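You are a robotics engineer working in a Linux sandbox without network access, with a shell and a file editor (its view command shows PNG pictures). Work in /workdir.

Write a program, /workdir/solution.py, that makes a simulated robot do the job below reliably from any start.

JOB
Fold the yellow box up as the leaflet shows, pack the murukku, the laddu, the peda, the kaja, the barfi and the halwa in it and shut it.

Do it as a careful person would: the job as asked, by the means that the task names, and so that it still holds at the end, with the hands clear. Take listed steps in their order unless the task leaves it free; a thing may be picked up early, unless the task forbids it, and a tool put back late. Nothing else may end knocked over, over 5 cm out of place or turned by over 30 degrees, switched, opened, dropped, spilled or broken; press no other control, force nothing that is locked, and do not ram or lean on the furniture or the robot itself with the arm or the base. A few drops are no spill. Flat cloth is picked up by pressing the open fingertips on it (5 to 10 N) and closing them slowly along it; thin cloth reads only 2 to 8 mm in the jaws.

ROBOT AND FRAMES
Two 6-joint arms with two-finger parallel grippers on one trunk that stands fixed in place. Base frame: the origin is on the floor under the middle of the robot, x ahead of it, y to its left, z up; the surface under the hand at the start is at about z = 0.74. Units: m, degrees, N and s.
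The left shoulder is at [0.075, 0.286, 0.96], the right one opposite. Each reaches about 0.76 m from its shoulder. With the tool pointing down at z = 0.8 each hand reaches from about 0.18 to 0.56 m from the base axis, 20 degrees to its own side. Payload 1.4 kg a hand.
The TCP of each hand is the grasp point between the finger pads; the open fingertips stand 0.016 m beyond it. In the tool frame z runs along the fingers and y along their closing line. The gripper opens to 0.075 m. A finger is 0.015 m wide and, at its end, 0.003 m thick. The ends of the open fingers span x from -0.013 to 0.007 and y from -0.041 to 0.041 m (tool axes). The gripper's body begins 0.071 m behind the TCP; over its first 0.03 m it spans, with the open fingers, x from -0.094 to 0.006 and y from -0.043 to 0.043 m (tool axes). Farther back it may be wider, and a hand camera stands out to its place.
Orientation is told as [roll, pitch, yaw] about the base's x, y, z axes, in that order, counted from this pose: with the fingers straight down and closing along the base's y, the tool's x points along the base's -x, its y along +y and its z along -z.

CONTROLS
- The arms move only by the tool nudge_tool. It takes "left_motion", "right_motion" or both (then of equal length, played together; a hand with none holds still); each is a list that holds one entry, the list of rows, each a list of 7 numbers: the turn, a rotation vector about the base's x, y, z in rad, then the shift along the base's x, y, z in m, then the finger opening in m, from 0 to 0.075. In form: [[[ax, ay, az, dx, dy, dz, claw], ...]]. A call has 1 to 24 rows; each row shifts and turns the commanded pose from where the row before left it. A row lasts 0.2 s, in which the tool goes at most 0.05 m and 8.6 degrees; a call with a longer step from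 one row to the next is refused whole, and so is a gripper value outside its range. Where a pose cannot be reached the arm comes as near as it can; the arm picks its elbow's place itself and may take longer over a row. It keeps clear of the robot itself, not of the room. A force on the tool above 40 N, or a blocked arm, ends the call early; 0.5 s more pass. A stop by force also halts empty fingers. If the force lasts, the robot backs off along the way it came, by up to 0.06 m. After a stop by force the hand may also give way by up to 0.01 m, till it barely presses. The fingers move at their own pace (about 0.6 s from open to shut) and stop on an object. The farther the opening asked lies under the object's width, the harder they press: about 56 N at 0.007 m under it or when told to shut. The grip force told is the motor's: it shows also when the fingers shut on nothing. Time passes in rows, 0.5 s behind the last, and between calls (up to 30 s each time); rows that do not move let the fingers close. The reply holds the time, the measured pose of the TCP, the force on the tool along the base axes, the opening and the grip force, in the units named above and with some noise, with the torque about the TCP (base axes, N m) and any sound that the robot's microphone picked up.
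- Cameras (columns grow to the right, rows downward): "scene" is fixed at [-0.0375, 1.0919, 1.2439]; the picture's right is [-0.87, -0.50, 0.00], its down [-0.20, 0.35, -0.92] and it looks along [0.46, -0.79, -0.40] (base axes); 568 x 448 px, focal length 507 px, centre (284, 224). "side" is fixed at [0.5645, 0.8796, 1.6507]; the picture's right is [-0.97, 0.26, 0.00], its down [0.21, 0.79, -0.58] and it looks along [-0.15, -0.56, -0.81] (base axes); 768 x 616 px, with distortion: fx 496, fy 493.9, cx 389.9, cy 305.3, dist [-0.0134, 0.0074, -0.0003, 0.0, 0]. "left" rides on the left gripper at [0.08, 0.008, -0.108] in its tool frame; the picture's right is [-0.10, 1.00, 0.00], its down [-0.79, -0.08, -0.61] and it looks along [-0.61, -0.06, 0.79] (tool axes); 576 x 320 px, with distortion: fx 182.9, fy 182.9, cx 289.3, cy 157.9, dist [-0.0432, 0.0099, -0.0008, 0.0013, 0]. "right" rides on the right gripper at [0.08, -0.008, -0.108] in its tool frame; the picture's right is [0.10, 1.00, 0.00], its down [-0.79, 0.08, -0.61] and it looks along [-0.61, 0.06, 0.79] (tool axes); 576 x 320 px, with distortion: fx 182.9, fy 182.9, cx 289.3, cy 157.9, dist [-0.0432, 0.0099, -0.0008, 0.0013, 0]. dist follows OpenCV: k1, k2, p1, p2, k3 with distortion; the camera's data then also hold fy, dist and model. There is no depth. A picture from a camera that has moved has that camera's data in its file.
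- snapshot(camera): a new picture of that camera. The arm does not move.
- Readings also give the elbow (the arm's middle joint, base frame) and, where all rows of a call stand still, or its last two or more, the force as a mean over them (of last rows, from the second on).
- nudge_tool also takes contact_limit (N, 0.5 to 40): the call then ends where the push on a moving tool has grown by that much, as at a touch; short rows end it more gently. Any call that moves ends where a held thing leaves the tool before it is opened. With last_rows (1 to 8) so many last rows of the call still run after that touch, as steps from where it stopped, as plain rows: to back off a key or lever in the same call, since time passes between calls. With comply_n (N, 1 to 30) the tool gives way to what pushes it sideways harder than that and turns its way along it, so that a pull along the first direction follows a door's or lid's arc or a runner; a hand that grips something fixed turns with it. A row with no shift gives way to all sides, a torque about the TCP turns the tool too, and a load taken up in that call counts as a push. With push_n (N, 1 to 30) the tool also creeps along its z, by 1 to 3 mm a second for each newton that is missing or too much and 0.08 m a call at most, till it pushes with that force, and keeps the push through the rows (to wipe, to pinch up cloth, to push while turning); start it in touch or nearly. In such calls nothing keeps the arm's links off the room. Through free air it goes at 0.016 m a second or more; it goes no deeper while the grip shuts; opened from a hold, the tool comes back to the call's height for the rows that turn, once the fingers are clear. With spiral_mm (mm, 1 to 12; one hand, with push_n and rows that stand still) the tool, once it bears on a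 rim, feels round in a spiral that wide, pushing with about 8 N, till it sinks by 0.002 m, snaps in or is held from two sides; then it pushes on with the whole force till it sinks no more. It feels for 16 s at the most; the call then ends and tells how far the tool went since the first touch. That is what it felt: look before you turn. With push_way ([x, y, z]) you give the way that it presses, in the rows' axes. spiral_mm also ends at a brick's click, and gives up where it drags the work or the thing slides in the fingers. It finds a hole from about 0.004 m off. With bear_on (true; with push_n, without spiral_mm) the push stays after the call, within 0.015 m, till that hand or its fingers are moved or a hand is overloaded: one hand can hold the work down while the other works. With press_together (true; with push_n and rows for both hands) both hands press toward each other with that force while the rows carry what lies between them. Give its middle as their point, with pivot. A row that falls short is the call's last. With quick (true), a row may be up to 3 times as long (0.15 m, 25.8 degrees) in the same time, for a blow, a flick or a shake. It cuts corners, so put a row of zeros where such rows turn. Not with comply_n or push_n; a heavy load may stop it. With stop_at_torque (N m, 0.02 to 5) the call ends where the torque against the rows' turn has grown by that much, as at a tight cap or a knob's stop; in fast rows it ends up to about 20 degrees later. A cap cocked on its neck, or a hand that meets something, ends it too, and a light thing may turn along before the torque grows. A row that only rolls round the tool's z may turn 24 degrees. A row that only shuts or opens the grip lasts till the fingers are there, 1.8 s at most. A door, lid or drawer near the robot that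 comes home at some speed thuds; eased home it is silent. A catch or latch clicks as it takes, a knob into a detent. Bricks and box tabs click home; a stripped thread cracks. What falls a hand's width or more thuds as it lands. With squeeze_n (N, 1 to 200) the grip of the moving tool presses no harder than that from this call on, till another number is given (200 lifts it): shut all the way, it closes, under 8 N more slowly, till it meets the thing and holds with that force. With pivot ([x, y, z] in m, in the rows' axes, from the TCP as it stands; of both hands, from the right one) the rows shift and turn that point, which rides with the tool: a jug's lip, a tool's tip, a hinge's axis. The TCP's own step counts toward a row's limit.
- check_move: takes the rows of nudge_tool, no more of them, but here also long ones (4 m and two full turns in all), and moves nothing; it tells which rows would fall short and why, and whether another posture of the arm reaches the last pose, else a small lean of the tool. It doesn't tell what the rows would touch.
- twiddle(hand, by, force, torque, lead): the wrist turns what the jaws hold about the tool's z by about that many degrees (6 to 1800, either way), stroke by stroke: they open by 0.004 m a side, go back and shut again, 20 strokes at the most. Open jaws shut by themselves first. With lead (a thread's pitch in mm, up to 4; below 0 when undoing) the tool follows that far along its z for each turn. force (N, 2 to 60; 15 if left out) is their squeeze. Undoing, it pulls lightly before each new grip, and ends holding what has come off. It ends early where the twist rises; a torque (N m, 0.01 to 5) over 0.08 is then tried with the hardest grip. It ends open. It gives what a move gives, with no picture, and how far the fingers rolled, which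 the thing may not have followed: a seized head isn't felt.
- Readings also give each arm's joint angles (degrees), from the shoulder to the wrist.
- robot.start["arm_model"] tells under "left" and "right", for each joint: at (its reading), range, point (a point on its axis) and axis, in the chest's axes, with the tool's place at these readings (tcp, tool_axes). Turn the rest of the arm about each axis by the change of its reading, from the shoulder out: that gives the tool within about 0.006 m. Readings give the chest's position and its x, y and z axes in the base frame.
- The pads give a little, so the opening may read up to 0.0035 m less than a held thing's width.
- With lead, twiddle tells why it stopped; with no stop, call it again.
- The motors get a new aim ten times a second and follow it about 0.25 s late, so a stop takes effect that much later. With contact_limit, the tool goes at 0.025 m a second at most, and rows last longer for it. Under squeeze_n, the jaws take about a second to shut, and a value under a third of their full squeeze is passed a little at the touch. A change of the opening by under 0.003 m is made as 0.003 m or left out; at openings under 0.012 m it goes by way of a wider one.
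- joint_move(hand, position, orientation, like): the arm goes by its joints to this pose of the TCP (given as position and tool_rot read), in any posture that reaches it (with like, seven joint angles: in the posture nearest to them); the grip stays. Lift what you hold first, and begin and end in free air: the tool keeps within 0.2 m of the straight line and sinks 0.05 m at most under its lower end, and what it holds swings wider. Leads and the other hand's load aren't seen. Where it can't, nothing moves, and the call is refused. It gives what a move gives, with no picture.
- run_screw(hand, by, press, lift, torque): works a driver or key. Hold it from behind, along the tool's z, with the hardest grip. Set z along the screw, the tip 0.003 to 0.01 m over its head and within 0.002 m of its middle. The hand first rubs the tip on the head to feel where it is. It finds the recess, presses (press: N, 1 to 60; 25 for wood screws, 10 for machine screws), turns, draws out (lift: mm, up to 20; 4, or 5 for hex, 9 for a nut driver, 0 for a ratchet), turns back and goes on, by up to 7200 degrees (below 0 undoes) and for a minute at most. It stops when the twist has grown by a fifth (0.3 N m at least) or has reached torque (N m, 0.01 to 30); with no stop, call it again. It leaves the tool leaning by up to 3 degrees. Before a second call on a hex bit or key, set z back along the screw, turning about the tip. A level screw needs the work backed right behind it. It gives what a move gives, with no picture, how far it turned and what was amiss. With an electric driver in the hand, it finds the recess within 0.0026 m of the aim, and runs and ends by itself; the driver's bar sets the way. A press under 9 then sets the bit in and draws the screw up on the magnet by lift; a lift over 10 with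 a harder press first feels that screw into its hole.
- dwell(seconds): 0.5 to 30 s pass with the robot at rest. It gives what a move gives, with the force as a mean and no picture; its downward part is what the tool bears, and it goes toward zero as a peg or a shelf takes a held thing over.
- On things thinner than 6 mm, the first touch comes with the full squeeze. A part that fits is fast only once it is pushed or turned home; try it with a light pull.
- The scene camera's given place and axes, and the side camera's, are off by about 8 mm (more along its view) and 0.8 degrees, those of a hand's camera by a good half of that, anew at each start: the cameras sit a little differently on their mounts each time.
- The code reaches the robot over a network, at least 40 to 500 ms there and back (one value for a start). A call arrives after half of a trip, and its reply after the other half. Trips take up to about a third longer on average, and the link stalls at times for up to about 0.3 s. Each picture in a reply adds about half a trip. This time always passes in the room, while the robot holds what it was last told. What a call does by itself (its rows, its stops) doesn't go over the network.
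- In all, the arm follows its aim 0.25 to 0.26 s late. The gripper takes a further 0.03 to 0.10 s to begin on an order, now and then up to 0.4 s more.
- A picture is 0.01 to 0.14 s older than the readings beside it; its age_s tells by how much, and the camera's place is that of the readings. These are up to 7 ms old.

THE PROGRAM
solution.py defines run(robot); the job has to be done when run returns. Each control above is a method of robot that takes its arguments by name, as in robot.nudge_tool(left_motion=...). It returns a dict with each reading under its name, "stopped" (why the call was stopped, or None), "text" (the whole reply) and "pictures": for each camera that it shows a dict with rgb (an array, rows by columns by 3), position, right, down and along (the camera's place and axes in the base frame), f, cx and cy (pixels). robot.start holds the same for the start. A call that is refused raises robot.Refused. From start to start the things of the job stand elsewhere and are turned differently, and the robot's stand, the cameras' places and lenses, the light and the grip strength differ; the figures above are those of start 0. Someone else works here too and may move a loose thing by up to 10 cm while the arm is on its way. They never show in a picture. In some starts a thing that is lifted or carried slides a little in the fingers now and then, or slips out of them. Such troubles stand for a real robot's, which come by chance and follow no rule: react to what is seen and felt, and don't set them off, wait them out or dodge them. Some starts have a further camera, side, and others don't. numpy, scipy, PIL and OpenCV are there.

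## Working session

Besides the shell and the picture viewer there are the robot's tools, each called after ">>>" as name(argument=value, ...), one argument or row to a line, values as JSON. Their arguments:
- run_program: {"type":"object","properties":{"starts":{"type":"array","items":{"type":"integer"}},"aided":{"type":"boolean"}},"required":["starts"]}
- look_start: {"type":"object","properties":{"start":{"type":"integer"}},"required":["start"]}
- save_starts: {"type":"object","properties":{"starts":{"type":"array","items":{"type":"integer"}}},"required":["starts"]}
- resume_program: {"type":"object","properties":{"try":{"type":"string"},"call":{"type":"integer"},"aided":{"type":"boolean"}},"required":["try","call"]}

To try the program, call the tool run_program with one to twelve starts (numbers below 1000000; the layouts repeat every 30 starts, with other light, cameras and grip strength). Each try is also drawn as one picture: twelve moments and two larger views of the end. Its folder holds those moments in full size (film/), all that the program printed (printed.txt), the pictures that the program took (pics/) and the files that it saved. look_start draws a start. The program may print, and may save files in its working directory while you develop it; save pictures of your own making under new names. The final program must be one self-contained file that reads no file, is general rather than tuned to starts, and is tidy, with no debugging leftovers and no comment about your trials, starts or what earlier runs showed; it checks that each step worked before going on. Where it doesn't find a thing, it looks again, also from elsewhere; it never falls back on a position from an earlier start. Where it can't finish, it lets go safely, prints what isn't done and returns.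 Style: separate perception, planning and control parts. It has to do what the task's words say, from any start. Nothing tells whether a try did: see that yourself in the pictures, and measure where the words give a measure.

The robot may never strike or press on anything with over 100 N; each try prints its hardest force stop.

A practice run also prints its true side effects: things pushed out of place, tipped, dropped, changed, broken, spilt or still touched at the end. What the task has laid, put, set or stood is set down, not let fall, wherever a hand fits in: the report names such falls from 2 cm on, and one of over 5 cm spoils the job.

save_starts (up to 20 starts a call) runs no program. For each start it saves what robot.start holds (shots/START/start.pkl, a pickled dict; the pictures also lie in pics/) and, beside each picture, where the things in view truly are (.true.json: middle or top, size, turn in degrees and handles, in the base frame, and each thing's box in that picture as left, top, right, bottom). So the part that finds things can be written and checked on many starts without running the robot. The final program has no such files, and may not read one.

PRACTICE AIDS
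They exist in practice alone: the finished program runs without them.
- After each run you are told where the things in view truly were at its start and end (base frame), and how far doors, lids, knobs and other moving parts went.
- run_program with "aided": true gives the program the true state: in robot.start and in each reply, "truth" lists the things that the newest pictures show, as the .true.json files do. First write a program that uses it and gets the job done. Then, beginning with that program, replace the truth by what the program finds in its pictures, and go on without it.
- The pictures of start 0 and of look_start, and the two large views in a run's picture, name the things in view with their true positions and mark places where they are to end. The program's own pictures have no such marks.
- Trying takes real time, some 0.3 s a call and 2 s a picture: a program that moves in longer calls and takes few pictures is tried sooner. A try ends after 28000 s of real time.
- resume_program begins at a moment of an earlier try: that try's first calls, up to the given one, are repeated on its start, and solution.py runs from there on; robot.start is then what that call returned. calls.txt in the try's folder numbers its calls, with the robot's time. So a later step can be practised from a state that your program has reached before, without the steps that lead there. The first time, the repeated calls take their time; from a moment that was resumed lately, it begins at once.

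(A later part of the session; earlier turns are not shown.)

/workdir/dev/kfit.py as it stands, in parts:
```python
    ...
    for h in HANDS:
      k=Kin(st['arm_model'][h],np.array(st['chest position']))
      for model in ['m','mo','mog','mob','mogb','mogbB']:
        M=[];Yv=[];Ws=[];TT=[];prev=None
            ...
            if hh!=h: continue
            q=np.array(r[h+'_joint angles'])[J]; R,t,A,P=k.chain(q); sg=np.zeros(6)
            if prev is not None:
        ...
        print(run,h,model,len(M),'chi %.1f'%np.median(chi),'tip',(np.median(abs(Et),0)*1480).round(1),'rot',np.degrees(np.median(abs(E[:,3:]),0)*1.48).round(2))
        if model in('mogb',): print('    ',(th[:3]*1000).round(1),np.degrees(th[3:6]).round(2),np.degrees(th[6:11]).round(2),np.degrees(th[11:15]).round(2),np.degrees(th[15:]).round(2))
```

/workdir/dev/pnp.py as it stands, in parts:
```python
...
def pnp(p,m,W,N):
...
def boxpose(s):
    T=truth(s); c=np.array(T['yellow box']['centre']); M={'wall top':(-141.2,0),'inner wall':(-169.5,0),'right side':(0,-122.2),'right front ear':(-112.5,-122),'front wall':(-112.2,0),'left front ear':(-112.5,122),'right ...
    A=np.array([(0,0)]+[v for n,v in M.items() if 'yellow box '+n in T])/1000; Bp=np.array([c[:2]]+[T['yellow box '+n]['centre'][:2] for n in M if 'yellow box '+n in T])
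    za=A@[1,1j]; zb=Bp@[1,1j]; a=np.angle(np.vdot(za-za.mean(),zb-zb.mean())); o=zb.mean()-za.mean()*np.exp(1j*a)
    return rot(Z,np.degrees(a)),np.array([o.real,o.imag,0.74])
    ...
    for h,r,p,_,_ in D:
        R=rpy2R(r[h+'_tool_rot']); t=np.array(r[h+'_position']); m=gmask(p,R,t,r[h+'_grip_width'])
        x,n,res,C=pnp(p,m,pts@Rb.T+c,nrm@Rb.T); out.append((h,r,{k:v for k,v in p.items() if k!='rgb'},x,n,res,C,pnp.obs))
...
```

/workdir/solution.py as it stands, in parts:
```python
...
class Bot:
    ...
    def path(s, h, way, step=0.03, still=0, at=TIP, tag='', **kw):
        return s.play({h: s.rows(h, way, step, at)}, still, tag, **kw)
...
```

```bash
cd /workdir/dev; python3 - <<'E'
s=open('pnp.py').read()
import re
s=re.sub(r'half=\[.*\n','half=[(-194.3,0),(-194.3,36),(-197.2,37),(-197.2,71),(-194.3,72),(-194.3,91.5),(-144.3,94.2),(-143,99.5),(-143,136),(-124,146.3),(-85,146.3),(-85,148),(85,148),(85,146.3),(123,146.3),(143,136),(143,99.5),(144.7,94),(151.5,108.5),(170,124.5),(193,135.3),(279,135.3),(295.4,93),(302,92),(302,87.7),(345,75.7),(345,0)]\n',s,1)
open('pnp.py','w').write(s)
s=open('kfit.py').read()
s=s.replace("['m','mo','mog','mob','mogb','mogbB']","['moB','mogB','mobB','mogbB']").replace("in('mogb',)","in('mogbB',)").replace("np.degrees(th[15:]).round(2)","np.degrees(th[15:21]).round(2),(th[21:24]*1000).round(1),np.degrees(th[24:]).round(2)")
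open('kfit.py','w').write(s)
E
python3 pnp.py 004_start0 004_start9; python3 kfit.py 004_start0 004_start9
```

```text
004_start0 left moB 30 chi 2.9 tip [0.6 1.1 0.6] rot [0.28 0.21 0.27]
004_start0 left mogB 30 chi 2.5 tip [0.5 1.1 0.4] rot [0.1  0.08 0.3 ]
004_start0 left mobB 30 chi 1.8 tip [0.8 0.3 0.4] rot [0.21 0.14 0.07]
004_start0 left mogbB 30 chi 1.1 tip [0.4 0.4 0.3] rot [0.12 0.06 0.06]
     [ 1.9  4.3 -4.1] [ 0.26 -0.15  1.18] [ 0.12 -0.15  0.05  1.67  0.19] [0.05 0.01 0.68 0.61] [-0.19 -0.09 -0.01 -0.03 -0.07 -0.07] [10.9  0.2 -0.6] [-0.04 -0.46]
004_start0 right moB 30 chi 2.6 tip [1.3 0.9 1. ] rot [0.15 0.15 0.22]
004_start0 right mogB 30 chi 2.4 tip [1.2 1.  0.8] rot [0.13 0.11 0.22]
004_start0 right mobB 30 chi 1.6 tip [0.7 0.7 0.4] rot [0.14 0.09 0.1 ]
004_start0 right mogbB 30 chi 1.3 tip [0.5 0.6 0.4] rot [0.12 0.06 0.1 ]
     [ 6.1 -7.   1.5] [-0.33 -0.05 -2.42] [ 0.09 -0.63  0.68 -1.09  0.29] [ 0.05 -0.    0.44  0.66] [-0.16 -0.05  0.05  0.02 -0.1  -0.07] [0.4 2.3 1.8] [-0.22 -0.24]
004_start9 left moB 30 chi 2.5 tip [0.8 1.  0.5] rot [0.25 0.2  0.24]
004_start9 left mogB 30 chi 2.1 tip [0.7 1.  0.3] rot [0.13 0.13 0.22]
004_start9 left mobB 30 chi 1.6 tip [0.6 0.6 0.4] rot [0.15 0.13 0.06]
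004_start9 left mogbB 30 chi 1.2 tip [0.5 0.5 0.2] rot [0.09 0.09 0.07]
     [ 6.2 -4.1 -9.8] [ 0.02 -0.11 -1.02] [ 0.    0.08  0.23 -3.12  0.13] [ 0.05 -0.02  0.61  0.77] [-0.17 -0.06 -0.07 -0.09 -0.1  -0.08] [-12.2   1.4   2.9] [ 0.1  -0.82]
004_start9 right moB 30 chi 2.4 tip [1.2 1.  0.6] rot [0.17 0.13 0.18]
004_start9 right mogB 30 chi 2.2 tip [1.  0.9 0.6] rot [0.14 0.08 0.2 ]
004_start9 right mobB 30 chi 1.7 tip [0.6 0.8 0.4] rot [0.16 0.09 0.12]
004_start9 right mogbB 30 chi 1.5 tip [0.6 0.8 0.4] rot [0.15 0.07 0.11]
     [ 2.7 -0.6 -4.8] [ 0.04 -0.56 -1.04] [-0.09  0.08  0.05 -1.7   0.12] [ 0.05 -0.01  0.51  0.38] [-0.15 -0.07 -0.   -0.02 -0.08 -0.05] [-5.8  0.1  1.9] [-0.41 -0.72]<stdin>:3: DeprecationWarning: 'count' is passed as positional argument
```

```bash
cd /workdir; mkdir -p src
cat > src/a_base.py <<'E'
"""Fold the yellow snack box, pack the six sweets into it and shut it."""
import cv2
import numpy as np
from scipy.spatial.transform import Rotation

# ======================================================================== geometry

X, Y, Z = np.eye(3)
HANDS = ("left", "right")
TABLE_Z = 0.74
DOWN = np.diag([-1.0, 1.0, -1.0])   # tool axes with the fingers straight down
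WIDE = 0.075                        # largest finger opening


def unit(v):
    v = np.asarray(v, float)
    return v / np.linalg.norm(v)


def cross(a, b):
    a, b = np.asarray(a), np.asarray(b)
    return a[..., [1, 2, 0]] * b[..., [2, 0, 1]] - a[..., [2, 0, 1]] * b[..., [1, 2, 0]]


def exp_rot(vector):
    """Rotation matrix of a rotation vector (rad)."""
    return cv2.Rodrigues(np.array(vector, float))[0]


def log_rot(matrix):
    """Rotation vector (rad) of a rotation matrix."""
    return Rotation.from_matrix(matrix).as_rotvec()


def rot(axis, degrees):
    return exp_rot(unit(axis) * np.radians(degrees))


def tool_axes(roll_pitch_yaw):
    return Rotation.from_euler("xyz", roll_pitch_yaw, degrees=True).as_matrix() @ DOWN


def fingertip(side=0, opening=0.0):
    """End of one finger's inner face (side +-1), or the point between both ends (0), in tool axes."""
    return np.array([-0.003, side * opening / 2, 0.016])


class ArmModel:
    """Kinematics of one arm, both as its motors read and as it truly stands."""

    JOINTS = [0, 1, 3, 4, 5, 6]
    SAG = np.array([0.0, 0.05, 0.0, 0.56, 0.6, 0.0])          # degrees per N m of weight
    PLAY = np.array([0.17, 0.07, 0.0, 0.03, 0.09, 0.07])      # degrees that a link trails its motor
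    # errors: joint zeros (6), shift and tilt of the base (3 + 2), shift and turn of the camera (3 + 3)
    ERROR_MEAN = np.r_[np.zeros(10), np.radians(-0.5), np.zeros(6)]
    ERROR_SPREAD = np.r_[np.radians([0.3, 0.5, 0.5, 3.0, 0.6, 2.5]), 0.010, 0.005, 0.005,
                         np.radians([0.4, 0.4]), [0.005] * 3, np.radians([0.35] * 3)]

    def __init__(self, description, chest):
        self.home = np.array(description["at"], float)[self.JOINTS]
        self.limits = np.array(description["range"], float)[self.JOINTS]
        self.points = np.array(description["point"], float)[self.JOINTS] + chest
        self.axes = np.array([unit(description["axis"][j]) for j in self.JOINTS])
        self.tcp = np.array(description["tcp"], float) + chest
        self.tool = Rotation.from_matrix(np.array(description["tool_axes"], float).T).as_matrix()
        self.base = self.points[0]
        self.errors = self.ERROR_MEAN.copy()

    def chain(self, q):
        """Tool axes, TCP, joint axes and points on them for the joint angles q (degrees)."""
        turn, shift, axes, points = np.eye(3), np.zeros(3), [], []
        for axis, point, angle in zip(self.axes, self.points, np.radians(q - self.home)):
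            axes.append(turn @ axis)
            points.append(turn @ point + shift)
            turn = turn @ exp_rot(axis * angle)
            shift = points[-1] - turn @ point
        return turn @ self.tool, turn @ self.tcp + shift, np.array(axes), np.array(points)

    def true_pose(self, q, way=0.0, errors=None):
        """Tool axes and TCP as they truly are when the motors read q, having last turned that way."""
        errors = self.errors if errors is None else errors
        tool, tcp, axes, points = self.chain(q)
        centres = np.array([points[0], (points[1] + points[2]) / 2, (points[2] + points[3]) / 2,
                            points[4], points[5], tcp + tool @ [-0.044, 0.0, -0.085]])
        weights = 9.8 * np.array([0.0, 1.3, 0.9, 0.45, 0.35, 0.55])[:, None]
        levers = np.cumsum((weights * centres)[::-1], 0)[::-1] - np.cumsum(weights[::-1], 0)[::-1] * points
        torques = (axes * cross(levers, -Z)).sum(1)
        tool, tcp = self.chain(q + np.degrees(errors[:6]) + self.SAG * torques - self.PLAY * way)[:2]
        tilt = exp_rot([errors[9], errors[10], 0.0])
        return tilt @ tool, self.base + tilt @ (tcp - self.base) + errors[6:9]

    def solve_read(self, tool, tcp, q, margin=0.0):
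        """Joint angles near q at which the pose reads as given, and by how much (m) they miss it."""
        for _ in range(40):
            now, place, axes, points = self.chain(q)
            miss = np.r_[tcp - place, 0.2 * log_rot(tool @ now.T)]
            if miss @ miss < 1e-10:
                break
            jacobian = np.vstack([cross(axes, place - points).T, 0.2 * axes.T])
            step = np.degrees(np.linalg.solve(jacobian.T @ jacobian + 1e-5 * np.eye(6), jacobian.T @ miss))
            moved = np.clip(q + step * min(1.0, 20.0 / np.abs(step).max()),
                            self.limits[:, 0] + margin, self.limits[:, 1] - margin)
            if np.abs(moved - q).max() < 1e-3:
                break
            q = moved
        return q, float(np.linalg.norm(miss))

    def solve(self, tool, tcp, q, margin=2.5):
        """Joint angles near q at which the tool truly has this pose, and by how much they miss it."""
        for _ in range(3):
            read_tool, read_tcp = self.chain(q)[:2]
            true_tool, true_tcp = self.true_pose(q)
            before = q
            q, miss = self.solve_read(tool @ true_tool.T @ read_tool, tcp + read_tcp - true_tcp, q, margin)
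            if np.abs(q - before).max() < 1.0:
                break
        return q, miss
E
cat > src/d_control.py <<'E'


# ======================================================================== control

class Failure(Exception):
    """A step did not work."""


class Hand:
    """One arm: turns wanted true poses into rows of nudge_tool, making up for the joints' friction."""

    STIFFNESS = np.array([80.0, 80.0, 80.0, 10.0, 10.0, 10.0])   # N m per rad

    def __init__(self, name, start):
        self.name = name
        self.model = ArmModel(start["arm_model"][name], np.array(start["chest position"], float))
        self.lag = np.array([0.3, 1.1, 0.9, 0.8, 0.85, 0.65])    # degrees that a joint trails its command
        self.way = np.zeros(6)                                    # the way each joint last turned
        self.read(start)
        self.grip = float(np.clip(self.opening, 0.0, WIDE))
        self.aim = self.q.copy()                                  # joint angles last wanted
        self.sent = self.model.chain(self.q)[:2]                  # pose last commanded
        self.push = np.zeros(3)                                   # force last wanted

    def read(self, reply):
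        name = self.name
        angles = np.array(reply[name + "_joint angles"], float)[ArmModel.JOINTS]
        self.q = self.model.solve_read(tool_axes(reply[name + "_tool_rot"]),
                                       np.array(reply[name + "_position"], float), angles, -5.0)[0]
        self.opening = reply[name + "_grip_width"]
        self.force = np.array(reply[name + "_force"], float)

    def pose(self):
        return self.model.true_pose(self.q, self.way)

    def tip(self, side=0):
        tool, tcp = self.pose()
        return tcp + tool @ fingertip(side, self.opening)

    def row(self, q, push, point):
        """The row that takes the joints to q while the tool's point pushes with that force."""
        self.way = np.clip(self.way + (q - self.aim) / 0.06, -1.0, 1.0)
        tool, tcp, axes, points = self.model.chain(q)
        torques = cross(axes, tcp + tool @ point - points) @ push
        command = q + self.lag * self.way + np.degrees(torques / self.STIFFNESS)
        command = np.clip(command, self.model.limits[:, 0] + 1.2, self.model.limits[:, 1] - 1.2)
        tool, tcp = self.model.chain(command)[:2]
        row = [*log_rot(tool @ self.sent[0].T), *(tcp - self.sent[1]), self.grip]
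        self.aim, self.sent, self.push, self.command = q, (tool, tcp), push, command
        return [float(value) for value in row]

    def rows(self, place=None, tool=None, grip=None, side=0, push=(0.0, 0.0, 0.0), step=0.03, count=1):
        """Rows that take a fingertip straight to that place while the tool turns to these axes."""
        tool0, tcp0 = self.model.true_pose(self.aim)
        place0, push0 = tcp0 + tool0 @ fingertip(side, self.grip), self.push
        shift = np.zeros(3) if place is None else place - place0
        turn = np.zeros(3) if tool is None else log_rot(tool @ tool0.T)
        self.grip = self.grip if grip is None else grip
        point = fingertip(side, self.grip)
        count = int(np.ceil(max(count, (np.linalg.norm(shift) + 0.04 * np.linalg.norm(turn)) / step,
                                np.linalg.norm(turn) / 0.1)))
        rows = []
        for part in np.arange(1, count + 1) / count:
            axes = exp_rot(turn * part) @ tool0
            q, miss = self.model.solve(axes, place0 + shift * part - axes @ point, self.aim)
            if miss > 0.003:
                print("out of reach", self.name, (place0 + shift * part).round(3), q.round(0), round(miss, 3))
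            rows.append(self.row(q, push0 + (np.array(push) - push0) * part, point))
        return rows


class Rig:
    """The robot: both hands and the cameras."""

    def __init__(self, robot):
        self.robot = robot
        self.hands = {name: Hand(name, robot.start) for name in HANDS}
        self.left, self.right = self.hands["left"], self.hands["right"]

    def play(self, rows, rest=1, **options):
        """Run the rows of one or both hands together, followed by some rows at rest."""
        count = max(len(part) for part in rows.values()) + rest
        table = np.array([part + [[0.0] * 6 + [hand.grip]] * (count - len(part)) for hand, part in rows.items()])
        size = np.maximum(np.linalg.norm(table[..., :3], axis=2) / 0.148, np.linalg.norm(table[..., 3:6], axis=2) / 0.049)
        splits = np.maximum(1, np.ceil(size.max(0))).astype(int)
        table[..., :6] /= splits[:, None]
        table = np.repeat(table, splits, axis=1)
        for first in range(0, table.shape[1], 24):
            motions = {hand.name + "_motion": [part[first:first + 24].tolist()] for hand, part in zip(rows, table)}
            reply = self.robot.nudge_tool(**motions, **options)
            for hand in self.hands.values():
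                hand.read(reply)
            if reply["stopped"]:
                break
        return reply

    def move(self, hand, place=None, tool=None, rest=1, **how):
        return self.play({hand: hand.rows(place, tool, **how)}, rest)
E
cat > dev/devtools.py <<'E'


import pickle, sys, time, os
np.set_printoptions(precision=1, suppress=True, linewidth=220)
class Spy:
    """wraps the robot: remembers truth, logs"""
    def __init__(s, robot):
        s.r = robot; s.start = robot.start; s.Refused = robot.Refused; s.T = {}; s.now = {}; s.n = 0; s.note(robot.start); s.out = open('log.txt', 'w'); s.last = robot.start
    def note(s, r):
        if 'truth' in r: s.now = {t['name'].replace('yellow box ', ''): t for t in r['truth']}; s.T.update(s.now)
    def say(s, *a): print(*a, file=s.out, flush=True)
    def __getattr__(s, name):
        def call(**kw):
            r = getattr(s.r, name)(**kw); s.n += 1; s.note(r)
            if 't' in r: s.last = r
            return r
        return call
    def angles(s):
        b = s.now.get('yellow box')
        if not b: return ''
        return f"| {b['centre'][0]*1000:.0f},{b['centre'][1]*1000:.0f},{b['centre'][2]*1000-741:.0f} y{b['yaw']+90:.0f} t{b['tilt']} " + ' '.join(f"{''.join(w[0] for w in n.split())}={t['now']:.0f}" for n, t in sorted(s.now.items()) if abs(t.get('now', 0)) > 0.4)
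def fmt(v, d=0): return ','.join(f'{x:.{d}f}' for x in v)
class DevRig(Rig):
    tag = ''; frame = (np.eye(3), np.zeros(3)); data = []
    def play(s, rows, rest=1, **kw):
        r = Rig.play(s, rows, rest, **kw); Rb, c = s.frame
        extra = {k: v for k, v in r.items() if not k.startswith(('left_', 'right_', 'chest', 'left j', 'right j')) and k not in ('text', 't', 'truth', 'pictures') and v}
        for h in rows:
            R, p = h.model.true_pose(h.aim); side = getattr(h, 'side', 0); want = p + R @ fingertip(side, h.grip)
            s.robot.say(f"#{s.robot.n} {s.tag} {h.name[0]} aim {fmt(Rb.T@(want-c)*1000)} err {fmt(Rb.T@(h.tip(side)-want)*1000,1)} F {fmt(Rb.T@h.force)} g{h.opening*1000:.0f}", s.robot.angles(), extra or '')
            s.data.append((h.name, h.q, h.aim, h.command, h.way, h.force, r[h.name + '_moment'], s.tag))
        pickle.dump(s.data, open('data.pkl', 'wb'))
        return r
    def snap(s, *cams):
        for c in cams: r = s.robot.snapshot(camera=c); s.robot.say(f'#{s.robot.n} snap', c, s.robot.angles())
        return r['pictures'][c]
_rows = Hand.rows
def rows2(s, place=None, tool=None, **kw):
    s.side = kw.get('side', 0); return _rows(s, place, tool, **kw)
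Hand.rows = rows2
def setup(robot, start=0, state=None):
    spy = Spy(robot); errs, Rb, c = pickle.load(open(f'/workdir/dev/cal{start}.pkl', 'rb'))
    if state: spy.start = pickle.load(open(f'/workdir/shots/{start}/start.pkl', 'rb'))
    rig = DevRig(spy)
    for h in HANDS: rig.hands[h].model.errors = errs[h]
    if state:
        spy.n, st = pickle.load(open('/workdir/runs/' + state, 'rb'))
        for h in HANDS: rig.hands[h].__dict__.update(st[h])
    rig.frame = (Rb, c)
    return rig, Rb, (lambda u, v, z: rig.frame[1] + rig.frame[0] @ np.array([u, v, z]) / 1000)
def save(rig):
    pickle.dump((rig.robot.n, {h: {k: v for k, v in rig.hands[h].__dict__.items() if k != 'model'} for h in HANDS}), open(f'state{rig.robot.n}.pkl', 'wb')); rig.robot.say('SAVED', rig.robot.n)
E
cat > dev/offcal.py <<'E'
exec(open('/workdir/src/a_base.py').read())
import pickle,sys; sys.path.insert(0,'/workdir/dev')
from pnp import boxpose
from scipy.optimize import least_squares
for run,s in (('004_start0',0),('004_start9',9)):
    st,D=pickle.load(open(f'/workdir/runs/{run}/cal.pkl','rb')); O=pickle.load(open(f'/workdir/runs/{run}/pnp.pkl','rb')); errs={}
    for h in HANDS:
        m=ArmModel(st['arm_model'][h],np.array(st['chest position'])); obs=[]
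        for hh,r,p,x,n_,res,C,_ in O:
            if hh!=h or res>0.3: continue
            R=tool_axes(r[h+'_tool_rot']); t=np.array(r[h+'_position']); q=m.solve_read(R,t,np.array(r[h+'_joint angles'])[m.JOINTS],-5)[0]
            obs.append((q,R,R.T@(p['position']-t),p['position'],x,np.linalg.cholesky(np.linalg.inv(C+np.diag([.0007]*3+[.003]*3)**2)).T))
        def f(z):
            e=m.ERROR_MEAN+z*m.ERROR_SPREAD; out=[z]
            for q,R,off,pos,x,W in obs:
                Rt,pt=m.true_pose(q,0,e); out.append(W@(np.r_[pt+Rt@(off+e[11:14])-pos,log_rot(Rt@exp_rot(e[14:])@R.T)]-x))
            return np.concatenate(out)
        sol=least_squares(f,np.zeros(17),loss='soft_l1',diff_step=1e-3,x_scale=1); errs[h]=m.ERROR_MEAN+sol.x*m.ERROR_SPREAD; print(s,h,sol.x.round(1),np.std(sol.fun).round(2))
    pickle.dump((errs,*boxpose(s)),open(f'/workdir/dev/cal{s}.pkl','wb'))
E
python3 dev/offcal.py
cat > tools/exp.sh <<'E'
#!/bin/bash
# exp.sh name < body : builds a dev solution.py
cd /workdir; cat > dev/exp_$1.py; cat src/a_base.py src/d_control.py dev/devtools.py dev/exp_$1.py > solution.py; python3 -m py_compile solution.py; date
E
chmod +x tools/exp.sh; tools/exp.sh 2 <<'E'
def run(robot):
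    rig, Rb, B = setup(robot); L, R = rig.left, rig.right
    rig.move(L, B(0, 170, 120), Rb @ rot(X, -35) @ DOWN, grip=WIDE, side=1)
    RR = rot(Z, 55) @ rot(Y, -25) @ DOWN
    rig.move(R, B(0, -50, 100), RR, grip=0); rig.move(R, B(0, -50, 15)); rig.move(R, B(0, -50, 6), step=0.003)
    for f in (2, 4, 6): rig.move(R, B(0, -50, 3), step=0.003, push=-f * Z)
    rig.snap('left')
    for tilt in (35, 15, 50):
        rig.tag = f'tilt{tilt}'; T = Rb @ rot(X, -tilt) @ DOWN
        rig.move(L, B(0, 154, 15), T, side=1)
        for z in (5, 2, 0, -2): rig.move(L, B(0, 154, z), side=1, step=0.002)
        rig.move(L, B(0, 148, 0), side=1, step=0.002); rig.snap('left')
        rig.move(L, B(0, 148, 0), side=1, step=0.002, push=Rb @ [0, -3, 0], count=3); rig.snap('left')
        for z in (3, 6, 10): rig.move(L, B(0, 147, z), side=1, step=0.002, push=Rb @ [0, -3, 0])
        rig.snap('left')
        rig.move(L, B(0, 165, 12), side=1, step=0.005)
    save(rig)
E
```

```text
0 left [ 0.3 -0.7  0.7  0.5  0.3 -0.5  1.2 -0.  -0.2 -0.1  0.1  0.5  0.3 -0.9  0.6 -0.4  0. ] 0.75
0 right [ 0.3 -2.   1.5 -0.3  0.3 -0.9  0.1  0.6  0.1 -0.9  0.5  1.4 -0.3  0.4 -0.9 -0.  -0. ] 0.77
9 left [-0.1 -0.1  0.4 -1.   0.1  0.4 -1.1  0.3  0.5  0.6 -0.5  1.3 -0.3 -2.1 -0.  -0.3  0. ] 0.71
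9 right [-0.2 -0.5  0.3 -0.5  0.2 -0.4 -0.5  0.1  0.2 -1.1 -0.7  0.5  0.3 -0.8  0.  -1.6 -0.1] 0.74
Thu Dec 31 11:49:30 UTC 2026
```

>>> run_program(
  starts=[0],
  aided=true,
)

```text
start 0: the program ran to its end; ended at 72 s after 50 calls; force stops 0; side effects: snack box is still touched; picture: runs/006_start0/film.png
truly, at the start (base frame, m): yellow box middle [0.322, 0.145, 0.741], turned -96.0 degrees; murukku middle [0.346, -0.096, 0.753], turned -106.0 degrees; yellow box inside top [0.323, 0.144, 0.743], turned -96.0 degrees; laddu middle [0.344, -0.186, 0.761], turned -99.0 degrees; peda middle [0.432, -0.097, 0.753], turned -92.0 degrees; kaja middle [0.43, -0.187, 0.753], turned -85.0 degrees; barfi middle [0.518, -0.099, 0.753], turned -78.0 degrees; halwa middle [0.516, -0.189, 0.754], turned -71.0 degrees; yellow box right side middle [0.309, 0.023, 0.741], turned to 0.0 degrees (shut 90.0, open 0.0); pink tray middle [0.431, -0.142, 0.747], turned -91.0 degrees; yellow box right front ear middle [0.197, 0.035, 0.741], turned to -0.0 degrees (shut 90.0, open 0.0); yellow box front wall middle [0.21, 0.156, 0.741], turned to -0.0 degrees (shut 90.0, open 0.0); yellow box wall top middle [0.181, 0.159, 0.741], turned to -0.0 degrees (shut 90.0, open 0.0); yellow box inner wall middle [0.153, 0.162, 0.741], turned to -0.0 degrees (shut 90.0, open 0.0); yellow box right back ear middle [0.42, 0.012, 0.741], turned to 0.0 degrees (shut 90.0, open 0.0); dishcloth middle [0.356, -0.447, 0.759], its own corners [[0.314, -0.424, 0.741], [0.311, -0.503, 0.747], [0.453, -0.494, 0.742], [0.5, -0.372, 0.741]], 27% lying open
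truly, at the end (base frame, m): yellow box middle [0.322, 0.145, 0.741], turned -96.0 degrees; murukku middle [0.346, -0.096, 0.753], turned -106.0 degrees; yellow box inside top [0.323, 0.145, 0.743], turned -96.0 degrees; laddu middle [0.344, -0.186, 0.761], turned -99.0 degrees; peda middle [0.432, -0.097, 0.753], turned -92.0 degrees; kaja middle [0.43, -0.187, 0.753], turned -85.0 degrees; barfi middle [0.518, -0.099, 0.753], turned -78.0 degrees; halwa middle [0.516, -0.189, 0.754], turned -71.0 degrees; yellow box left side middle [0.334, 0.266, 0.742], turned to 0.8 degrees (shut 90.0, open 0.0); yellow box right side middle [0.309, 0.023, 0.742], turned to 0.0 degrees (shut 90.0, open 0.0); yellow box left front ear middle [0.222, 0.277, 0.742], turned to 0.0 degrees (shut 90.0, open 0.0); yellow box front wall middle [0.21, 0.156, 0.742], turned to 0.0 degrees (shut 90.0, open 0.0); yellow box right front ear middle [0.198, 0.035, 0.742], turned to 0.0 degrees (shut 90.0, open 0.0); yellow box left back ear middle [0.445, 0.255, 0.742], turned to 0.0 degrees (shut 90.0, open 0.0); yellow box back wall middle [0.433, 0.133, 0.741], turned to 0.0 degrees (shut 90.0, open 0.0); yellow box right back ear middle [0.421, 0.012, 0.742], turned to 0.0 degrees (shut 90.0, open 0.0)
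truly, parts that move: yellow box right side turns from 90 (shut) to 0 (open) degrees: 0 at the start, 0 to 0 on the way, 0 at the end; yellow box right front ear turns from 90 (shut) to 0 (open) degrees: -0 at the start, -0 to -0 on the way, 0 at the end; yellow box front wall turns from 90 (shut) to 0 (open) degrees: -0 at the start, -0 to -0 on the way, 0 at the end; yellow box wall top turns from 90 (shut) to 0 (open) degrees: -0 at the start, -0 to -0 on the way, -0 at the end; yellow box inner wall turns from 90 (shut) to 0 (open) degrees: -0 at the start, -0 to -0 on the way, -0 at the end; yellow box right back ear turns from 90 (shut) to 0 (open) degrees: 0 at the start, 0 to 0 on the way, 0 at the end; yellow box left side turns from 90 (shut) to 0 (open) degrees: 0 at the start, 0 to 4 on the way, 0.8 at the end; yellow box left front ear turns from 90 (shut) to 0 (open) degrees: -0 at the start, -0 to -0 on the way, 0 at the end
```

```bash
cd /workdir; cat $(ls -d runs/* | tail -1)/log.txt | grep -v snap
```

```text
#1  l aim 0,170,120 err -1.1,0.8,-1.8 F -1,-1,-0 g75 | 322,145,0 y-6 t0  
#2  r aim -0,-50,100 err -0.2,-1.3,-1.2 F -1,-2,1 g0 | 322,145,0 y-6 t0  
#3  r aim 0,-50,15 err -0.6,-3.1,-1.9 F 0,-0,1 g0 | 322,145,0 y-6 t0  
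#4  r aim 0,-50,6 err 0.5,-0.7,1.6 F 0,-1,1 g0 | 322,145,0 y-6 t0  
#5  r aim 0,-50,3 err 0.4,-1.1,3.8 F -0,-1,7 g0 | 322,145,0 y-6 t0  
#6  r aim 0,-50,3 err 0.3,-1.4,3.4 F -1,-1,8 g0 | 322,145,0 y-6 t0  
#7  r aim 0,-50,3 err -0.0,-1.4,3.4 F 1,-1,10 g0 | 322,145,0 y-6 t0  
#9 tilt35 l aim 0,154,15 err -4.4,1.1,-0.7 F 1,0,2 g75 | 322,145,0 y-6 t0  
#10 tilt35 l aim 0,154,5 err -1.7,1.9,-0.3 F -1,0,1 g75 | 322,145,0 y-6 t0  
#11 tilt35 l aim 0,154,2 err -2.6,1.7,0.6 F 0,2,5 g75 | 322,145,0 y-6 t0  
#12 tilt35 l aim 0,154,0 err -2.3,1.6,2.4 F 0,3,6 g75 | 322,145,0 y-6 t0  
#13 tilt35 l aim 0,154,-2 err -2.2,1.8,4.2 F 1,2,6 g75 | 322,145,0 y-6 t0  
#14 tilt35 l aim -0,148,-0 err -2.2,6.5,2.5 F 1,5,3 g75 | 322,145,0 y-6 t0  
#16 tilt35 l aim -0,148,-0 err -1.9,-1.3,3.0 F 1,4,0 g75 | 322,145,0 y-6 t0  
#18 tilt35 l aim -0,147,3 err -1.9,-0.4,0.2 F 1,4,0 g75 | 322,145,0 y-6 t0  
#19 tilt35 l aim -0,147,6 err -1.8,-0.4,-2.5 F -1,4,-2 g75 | 322,145,0 y-6 t0  
#20 tilt35 l aim -0,147,10 err -3.6,-10.4,2.8 F -1,1,-1 g75 | 322,145,0 y-6 t0  
#22 tilt35 l aim 0,165,12 err 0.5,-2.5,0.3 F -0,-2,-0 g75 | 322,145,0 y-6 t0  
#23 tilt15 l aim -0,154,15 err -3.2,0.5,-1.3 F 2,1,-0 g75 | 322,145,0 y-6 t0  
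#24 tilt15 l aim -0,154,5 err -1.9,1.6,-0.2 F 0,0,1 g75 | 322,145,0 y-6 t0  
#25 tilt15 l aim 0,154,2 err -2.4,1.6,-0.7 F 1,0,1 g75 | 322,145,0 y-6 t0  
#26 tilt15 l aim 0,154,0 err -2.4,1.6,1.0 F 2,1,5 g75 | 322,145,0 y-6 t0  
#27 tilt15 l aim 0,154,-2 err -2.6,1.3,3.1 F 0,2,6 g75 | 322,145,0 y-6 t0  
#28 tilt15 l aim -0,148,-0 err -2.4,6.7,1.6 F 2,2,2 g75 | 322,145,0 y-6 t0  
#30 tilt15 l aim -0,148,-0 err -2.3,-1.5,1.7 F 2,3,2 g75 | 322,145,0 y-6 t0  
#32 tilt15 l aim -0,147,3 err -3.2,-0.6,-0.9 F 0,2,-2 g75 | 322,145,0 y-6 t0  
#33 tilt15 l aim -0,147,6 err -2.6,-0.7,-2.7 F -0,3,-3 g75 | 322,145,0 y-6 t0 ls=1 
#34 tilt15 l aim -0,147,10 err -2.8,-0.7,-4.2 F 1,3,-3 g75 | 322,145,0 y-6 t0 ls=4 
#36 tilt15 l aim 0,165,12 err -0.4,-2.1,-1.8 F -1,-1,-0 g75 | 322,145,0 y-6 t0 ls=1 
#37 tilt50 l aim 0,154,15 err 0.8,0.3,-1.0 F -1,-1,0 g75 | 322,145,0 y-6 t0 ls=1 
#38 tilt50 l aim 0,154,5 err -0.2,-1.1,1.0 F -1,-1,1 g75 | 322,145,0 y-6 t0 ls=1 
#39 tilt50 l aim 0,154,2 err -0.4,-1.4,1.3 F -2,-1,2 g75 | 322,145,0 y-6 t0 ls=1 
#40 tilt50 l aim 0,154,0 err -0.4,-1.5,3.1 F -2,-2,3 g75 | 322,145,0 y-6 t0 ls=1 
#41 tilt50 l aim 0,154,-2 err -0.4,-1.5,5.0 F -3,-0,4 g75 | 322,145,0 y-6 t0 ls=1 
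#42 tilt50 l aim -0,148,-0 err -0.5,3.9,3.2 F 1,4,3 g75 | 322,145,0 y-6 t0 ls=1 
#44 tilt50 l aim -0,148,-0 err -2.2,-0.9,3.2 F 2,4,0 g75 | 322,145,0 y-6 t0 ls=1 
#46 tilt50 l aim -0,147,3 err -2.1,-0.1,0.4 F 1,4,-1 g75 | 322,145,0 y-6 t0 ls=1 
#47 tilt50 l aim -0,147,6 err -2.1,-0.0,-2.4 F 1,5,-1 g75 | 322,145,0 y-6 t0 ls=1 
#48 tilt50 l aim -0,147,10 err -5.7,-10.0,3.0 F 1,1,-1 g75 | 322,145,0 y-6 t0 ls=1 
#50 tilt50 l aim -0,165,12 err 0.9,-1.6,0.2 F -1,-1,1 g75 | 322,145,0 y-6 t0 ls=1 
SAVED 50
```

```bash
cd /workdir
sed -i 's/return np.array(\[-0.003, side \* opening/return np.array([0.0, side * opening/' src/a_base.py
tools/exp.sh 3 <<'E'
def run(robot):
    rig, Rb, B = setup(robot, 0, '006_start0/state50.pkl'); L, R = rig.left, rig.right
    rig.snap('left')
    T = Rb @ rot(X, -10) @ DOWN
    rig.move(L, B(0, 152, 15), T, side=1)
    rig.move(L, B(0, 152, 0), side=1, step=0.003)
    rig.move(L, B(0, 148, 0), side=1, step=0.002, push=Rb @ [0, -4, 0], count=5)
    for a in (5, 10, 15, 20, 30, 40, 50):
        c, s = np.cos(np.radians(a)), np.sin(np.radians(a))
        rig.move(L, B(0, 96.5 + 51.5 * c, 51.5 * s), side=1, step=0.003, push=Rb @ [0, -4 * c, -4 * s])
    rig.snap('left')
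    rig.tag = 'rel'; rig.move(L, B(0, 155, 30), side=1, step=0.005); rig.snap('left')
    rig.move(L, B(0, 155, 6), side=1, step=0.01, rest=10)
    save(rig)
    rig.tag = 'in'
    for v, z in ((135, 10), (125, 20), (110, 30), (96, 30)):
        rig.move(L, B(0, v, z), side=1, step=0.005)
    rig.tag = 'rel'; rig.move(L, B(0, 140, 25), side=1, step=0.01); rig.move(L, rest=20)
    rig.snap('side', 'left')
    T = Rb @ rot(X, -35) @ DOWN
    rig.move(L, B(0, 150, 30), T, grip=0)
    for v, z in ((110, 35), (96, 35), (85, 38), (135, 35), (75, 38), (135, 35), (70, 33), (135, 35)):
        rig.tag = 'rel' if v > 130 else 'in'
        rig.move(L, B(0, v, z), step=0.008)
    rig.move(L, rest=20)
    rig.snap('side', 'right', 'left'); save(rig)
E
```

```text
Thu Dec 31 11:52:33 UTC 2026
```

>>> resume_program(
  try="006_start0",
  call=50,
  aided=true,
)

```text
start 0: the program ran to its end; ended at 137 s after 36 calls; force stops 0; side effects: snack box is still touched; picture: runs/007_start0/film.png
truly, at the start (base frame, m): yellow box middle [0.322, 0.145, 0.741], turned -96.0 degrees; murukku middle [0.346, -0.096, 0.753], turned -106.0 degrees; yellow box inside top [0.323, 0.144, 0.743], turned -96.0 degrees; laddu middle [0.344, -0.186, 0.761], turned -99.0 degrees; peda middle [0.432, -0.097, 0.753], turned -92.0 degrees; kaja middle [0.43, -0.187, 0.753], turned -85.0 degrees; barfi middle [0.518, -0.099, 0.753], turned -78.0 degrees; halwa middle [0.516, -0.189, 0.754], turned -71.0 degrees; yellow box right side middle [0.309, 0.023, 0.741], turned to 0.0 degrees (shut 90.0, open 0.0); pink tray middle [0.431, -0.142, 0.747], turned -91.0 degrees; yellow box right front ear middle [0.197, 0.035, 0.741], turned to -0.0 degrees (shut 90.0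, open 0.0); yellow box front wall middle [0.21, 0.156, 0.741], turned to -0.0 degrees (shut 90.0, open 0.0); yellow box wall top middle [0.181, 0.159, 0.741], turned to -0.0 degrees (shut 90.0, open 0.0); yellow box inner wall middle [0.153, 0.162, 0.741], turned to -0.0 degrees (shut 90.0, open 0.0); yellow box right back ear middle [0.42, 0.012, 0.741], turned to 0.0 degrees (shut 90.0, open 0.0); dishcloth middle [0.356, -0.447, 0.759], its own corners [[0.314, -0.424, 0.741], [0.311, -0.503, 0.747], [0.453, -0.494, 0.742], [0.5, -0.372, 0.741]], 27% lying open
truly, at the end (base frame, m): yellow box middle [0.322, 0.145, 0.741], turned -96.0 degrees; murukku middle [0.346, -0.096, 0.753], turned -106.0 degrees; yellow box inside top [0.324, 0.145, 0.743], turned -96.0 degrees; laddu middle [0.344, -0.186, 0.761], turned -99.0 degrees; peda middle [0.432, -0.097, 0.753], turned -92.0 degrees; kaja middle [0.43, -0.187, 0.753], turned -85.0 degrees; barfi middle [0.518, -0.099, 0.753], turned -78.0 degrees; halwa middle [0.516, -0.189, 0.754], turned -71.0 degrees; yellow box left side middle [0.334, 0.267, 0.742], turned to 0.4 degrees (shut 90.0, open 0.0); yellow box right side middle [0.31, 0.024, 0.741], turned to 0.0 degrees (shut 90.0, open 0.0); yellow box left front ear middle [0.222, 0.278, 0.742], turned to 0.0 degrees (shut 90.0, open 0.0); yellow box front wall middle [0.21, 0.156, 0.742], turned to 0.0 degrees (shut 90.0, open 0.0); yellow box left back ear middle [0.445, 0.255, 0.742], turned to 0.0 degrees (shut 90.0, open 0.0); yellow box right front ear middle [0.198, 0.035, 0.742], turned to -0.0 degrees (shut 90.0, open 0.0); yellow box back wall middle [0.434, 0.134, 0.741], turned to 0.0 degrees (shut 90.0, open 0.0); yellow box right back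 ear middle [0.421, 0.013, 0.741], turned to 0.0 degrees (shut 90.0, open 0.0)
truly, parts that move: yellow box right side turns from 90 (shut) to 0 (open) degrees: 0 at the start, 0 to 0 on the way, 0 at the end; yellow box right front ear turns from 90 (shut) to 0 (open) degrees: -0 at the start, -0 to -0 on the way, -0 at the end; yellow box front wall turns from 90 (shut) to 0 (open) degrees: -0 at the start, -0 to -0 on the way, 0 at the end; yellow box wall top turns from 90 (shut) to 0 (open) degrees: -0 at the start, -0 to -0 on the way, -0 at the end; yellow box inner wall turns from 90 (shut) to 0 (open) degrees: -0 at the start, -0 to -0 on the way, -0 at the end; yellow box right back ear turns from 90 (shut) to 0 (open) degrees: 0 at the start, 0 to 0 on the way, 0 at the end; yellow box left side turns from 90 (shut) to 0 (open) degrees: 0 at the start, 0 to 6.2 on the way, 0.4 at the end; yellow box left front ear turns from 90 (shut) to 0 (open) degrees: -0 at the start, -0 to -0 on the way, 0 at the end
```

```bash
cd /workdir; ls runs | tail -1; cat $(ls -d runs/* | tail -1)/log.txt | grep -v snap; tail -2 $(ls -d runs/* | tail -1)/calls.txt
```

```text
007_start0
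#52  l aim -0,152,15 err -2.9,0.9,-1.5 F 3,1,-1 g75 | 322,145,0 y-6 t0 ls=1 
#53  l aim 0,152,0 err -2.5,1.8,1.0 F -1,1,5 g75 | 322,145,0 y-6 t0 ls=1 
#54  l aim -0,148,-0 err -2.5,2.8,1.1 F -0,5,5 g75 | 322,145,0 y-6 t0 ls=1 
#55  l aim -0,148,4 err -3.5,-1.6,-2.6 F -1,2,-2 g75 | 322,145,0 y-6 t0 ls=1 
#56  l aim -0,147,9 err -3.3,-1.3,-4.9 F -0,3,-2 g75 | 322,145,0 y-6 t0 ls=3 
#57  l aim -0,146,13 err -3.3,-0.6,-6.2 F 0,4,-4 g75 | 322,145,1 y-6 t0 ls=6 
#58  l aim -0,145,18 err -2.8,-10.6,-2.7 F -0,0,-1 g75 | 322,145,0 y-6 t0  
#59  l aim -0,141,26 err -3.7,-9.3,-3.9 F -1,-0,-1 g75 | 322,145,0 y-6 t0  
#60  l aim -0,136,33 err -3.4,-9.4,-4.5 F -0,-0,-2 g75 | 322,145,0 y-6 t0  
#61  l aim -0,130,39 err -1.4,-8.1,-4.3 F 0,-0,-0 g75 | 322,145,0 y-6 t0  
#63 rel l aim 0,155,30 err -2.5,-1.1,-0.4 F -1,-0,0 g75 | 322,145,0 y-6 t0  
#65 rel l aim -0,155,6 err -2.8,-0.8,-0.4 F -0,0,2 g75 | 322,145,0 y-6 t0  
SAVED 65
#66 in l aim -0,135,10 err -3.7,2.4,-1.8 F 2,1,-1 g75 | 322,145,0 y-6 t0  
#67 in l aim -0,125,20 err -1.9,3.5,-1.6 F -0,1,-2 g75 | 322,145,0 y-6 t0  
#68 in l aim -0,110,30 err -1.9,3.1,-1.8 F -0,1,-2 g75 | 322,145,0 y-6 t0  
#69 in l aim 0,96,30 err -1.1,3.6,-1.1 F -1,-0,-1 g75 | 322,145,0 y-6 t0  
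#70 rel l aim 0,140,25 err -4.7,0.3,-1.6 F -0,0,1 g75 | 322,145,0 y-6 t0  
#71 rel l aim 0,103,31 err -4.7,0.6,-1.9 F -1,-0,-0 g75 | 322,145,0 y-6 t0  
#74 rel l aim 0,150,30 err 0.5,0.4,-0.3 F -1,-2,1 g0 | 322,145,0 y-6 t0  
#75 in l aim 0,110,35 err -3.7,2.2,-2.2 F 1,2,-1 g0 | 322,145,0 y-6 t0  
#76 in l aim 0,96,35 err -2.8,2.5,-2.1 F 1,1,-1 g0 | 322,145,0 y-6 t0  
#77 in l aim 0,85,38 err -3.2,2.8,-1.7 F 2,0,-1 g0 | 322,145,0 y-6 t0  
#78 rel l aim -0,135,35 err -0.2,-1.7,0.9 F -1,-3,-0 g0 | 322,145,0 y-6 t0  
#79 in l aim 0,75,38 err -2.5,2.5,-2.1 F 2,2,-1 g0 | 322,145,0 y-6 t0  
#80 rel l aim -0,135,35 err 0.5,-0.9,-0.1 F -1,-1,2 g0 | 322,145,0 y-6 t0  
#81 in l aim 0,70,33 err -3.2,2.7,-2.2 F 1,0,-0 g0 | 322,145,0 y-6 t0  
#82 rel l aim -0,135,35 err 0.7,-0.9,1.0 F -2,-2,0 g0 | 322,145,0 y-6 t0  
#83 rel l aim -0,135,35 err 0.7,-0.5,1.1 F -2,-2,1 g0 | 322,145,0 y-6 t0  
SAVED 86
85 136.6 s snapshot
86 136.9 s snapshot
```

```bash
cd /workdir; python3 - <<'E'
s=open('dev/exp_3.py').read()
s=s.replace("    T = Rb @ rot(X, -10) @ DOWN\n","    rig.move(R, B(0, -50, 5), step=0.003, push=-12 * Z, count=4)\n    T = Rb @ rot(X, -8) @ DOWN\n").replace("[0, -4, 0]","[0, -9, 0]").replace("-4 * c, -4 * s","-9 * c * c, -3 * s + 2 * c")
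open('/tmp/e.py','w').write(s)
E
tools/exp.sh 3 < /tmp/e.py
```

```text
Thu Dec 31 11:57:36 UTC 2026
```

>>> resume_program(
  try="006_start0",
  call=50,
  aided=true,
)

```text
start 0: the program ran to its end; ended at 139 s after 37 calls; force stops 1, the hardest at 40 N; side effects: snack box is still touched; picture: runs/008_start0/film.png
truly, at the start (base frame, m): yellow box middle [0.322, 0.145, 0.741], turned -96.0 degrees; murukku middle [0.346, -0.096, 0.753], turned -106.0 degrees; yellow box inside top [0.323, 0.144, 0.743], turned -96.0 degrees; laddu middle [0.344, -0.186, 0.761], turned -99.0 degrees; peda middle [0.432, -0.097, 0.753], turned -92.0 degrees; kaja middle [0.43, -0.187, 0.753], turned -85.0 degrees; barfi middle [0.518, -0.099, 0.753], turned -78.0 degrees; halwa middle [0.516, -0.189, 0.754], turned -71.0 degrees; yellow box right side middle [0.309, 0.023, 0.741], turned to 0.0 degrees (shut 90.0, open 0.0); pink tray middle [0.431, -0.142, 0.747], turned -91.0 degrees; yellow box right front ear middle [0.197, 0.035, 0.741], turned to -0.0 degrees (shut 90.0, open 0.0); yellow box front wall middle [0.21, 0.156, 0.741], turned to -0.0 degrees (shut 90.0, open 0.0); yellow box wall top middle [0.181, 0.159, 0.741], turned to -0.0 degrees (shut 90.0, open 0.0); yellow box inner wall middle [0.153, 0.162, 0.741], turned to -0.0 degrees (shut 90.0, open 0.0); yellow box right back ear middle [0.42, 0.012, 0.741], turned to 0.0 degrees (shut 90.0, open 0.0); dishcloth middle [0.356, -0.447, 0.759], its own corners [[0.314, -0.424, 0.741], [0.311, -0.503, 0.747], [0.453, -0.494, 0.742], [0.5, -0.372, 0.741]], 27% lying open
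truly, at the end (base frame, m): yellow box middle [0.322, 0.141, 0.741], turned -96.0 degrees; murukku middle [0.346, -0.096, 0.753], turned -106.0 degrees; yellow box inside top [0.324, 0.141, 0.743], turned -96.0 degrees; laddu middle [0.344, -0.186, 0.761], turned -99.0 degrees; peda middle [0.432, -0.097, 0.753], turned -92.0 degrees; kaja middle [0.43, -0.187, 0.753], turned -85.0 degrees; barfi middle [0.518, -0.099, 0.753], turned -78.0 degrees; halwa middle [0.516, -0.189, 0.754], turned -71.0 degrees; yellow box left side middle [0.335, 0.262, 0.744], turned to 5.7 degrees (shut 90.0, open 0.0); yellow box right side middle [0.31, 0.019, 0.742], turned to 1.3 degrees (shut 90.0, open 0.0); yellow box left back ear middle [0.446, 0.251, 0.744], turned to -0.1 degrees (shut 90.0, open 0.0); yellow box front wall middle [0.21, 0.152, 0.742], turned to 0.4 degrees (shut 90.0, open 0.0); yellow box right front ear middle [0.198, 0.031, 0.742], turned to 0.0 degrees (shut 90.0, open 0.0); yellow box left front ear middle [0.223, 0.274, 0.744], turned to -0.1 degrees (shut 90.0, open 0.0); yellow box back wall middle [0.434, 0.129, 0.741], turned to -0.0 degrees (shut 90.0, open 0.0); yellow box right back ear middle [0.421, 0.008, 0.742], turned to 0.0 degrees (shut 90.0, open 0.0)
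truly, parts that move: yellow box right side turns from 90 (shut) to 0 (open) degrees: 0 at the start, 0 to 2.8 on the way, 1.3 at the end; yellow box right front ear turns from 90 (shut) to 0 (open) degrees: -0 at the start, -0 to -0 on the way, 0 at the end; yellow box front wall turns from 90 (shut) to 0 (open) degrees: -0 at the start, -0 to 0.4 on the way, 0.4 at the end; yellow box wall top turns from 90 (shut) to 0 (open) degrees: -0 at the start, -0 to -0 on the way, -0 at the end; yellow box inner wall turns from 90 (shut) to 0 (open) degrees: -0 at the start, -0 to -0 on the way, -0 at the end; yellow box right back ear turns from 90 (shut) to 0 (open) degrees: 0 at the start, 0 to 0 on the way, 0 at the end; yellow box left side turns from 90 (shut) to 0 (open) degrees: 0.8 at the start, 0.7 to 22.5 on the way, 5.7 at the end; yellow box left front ear turns from 90 (shut) to 0 (open) degrees: 0 at the start, -0.1 to 0 on the way, -0.1 at the end
```

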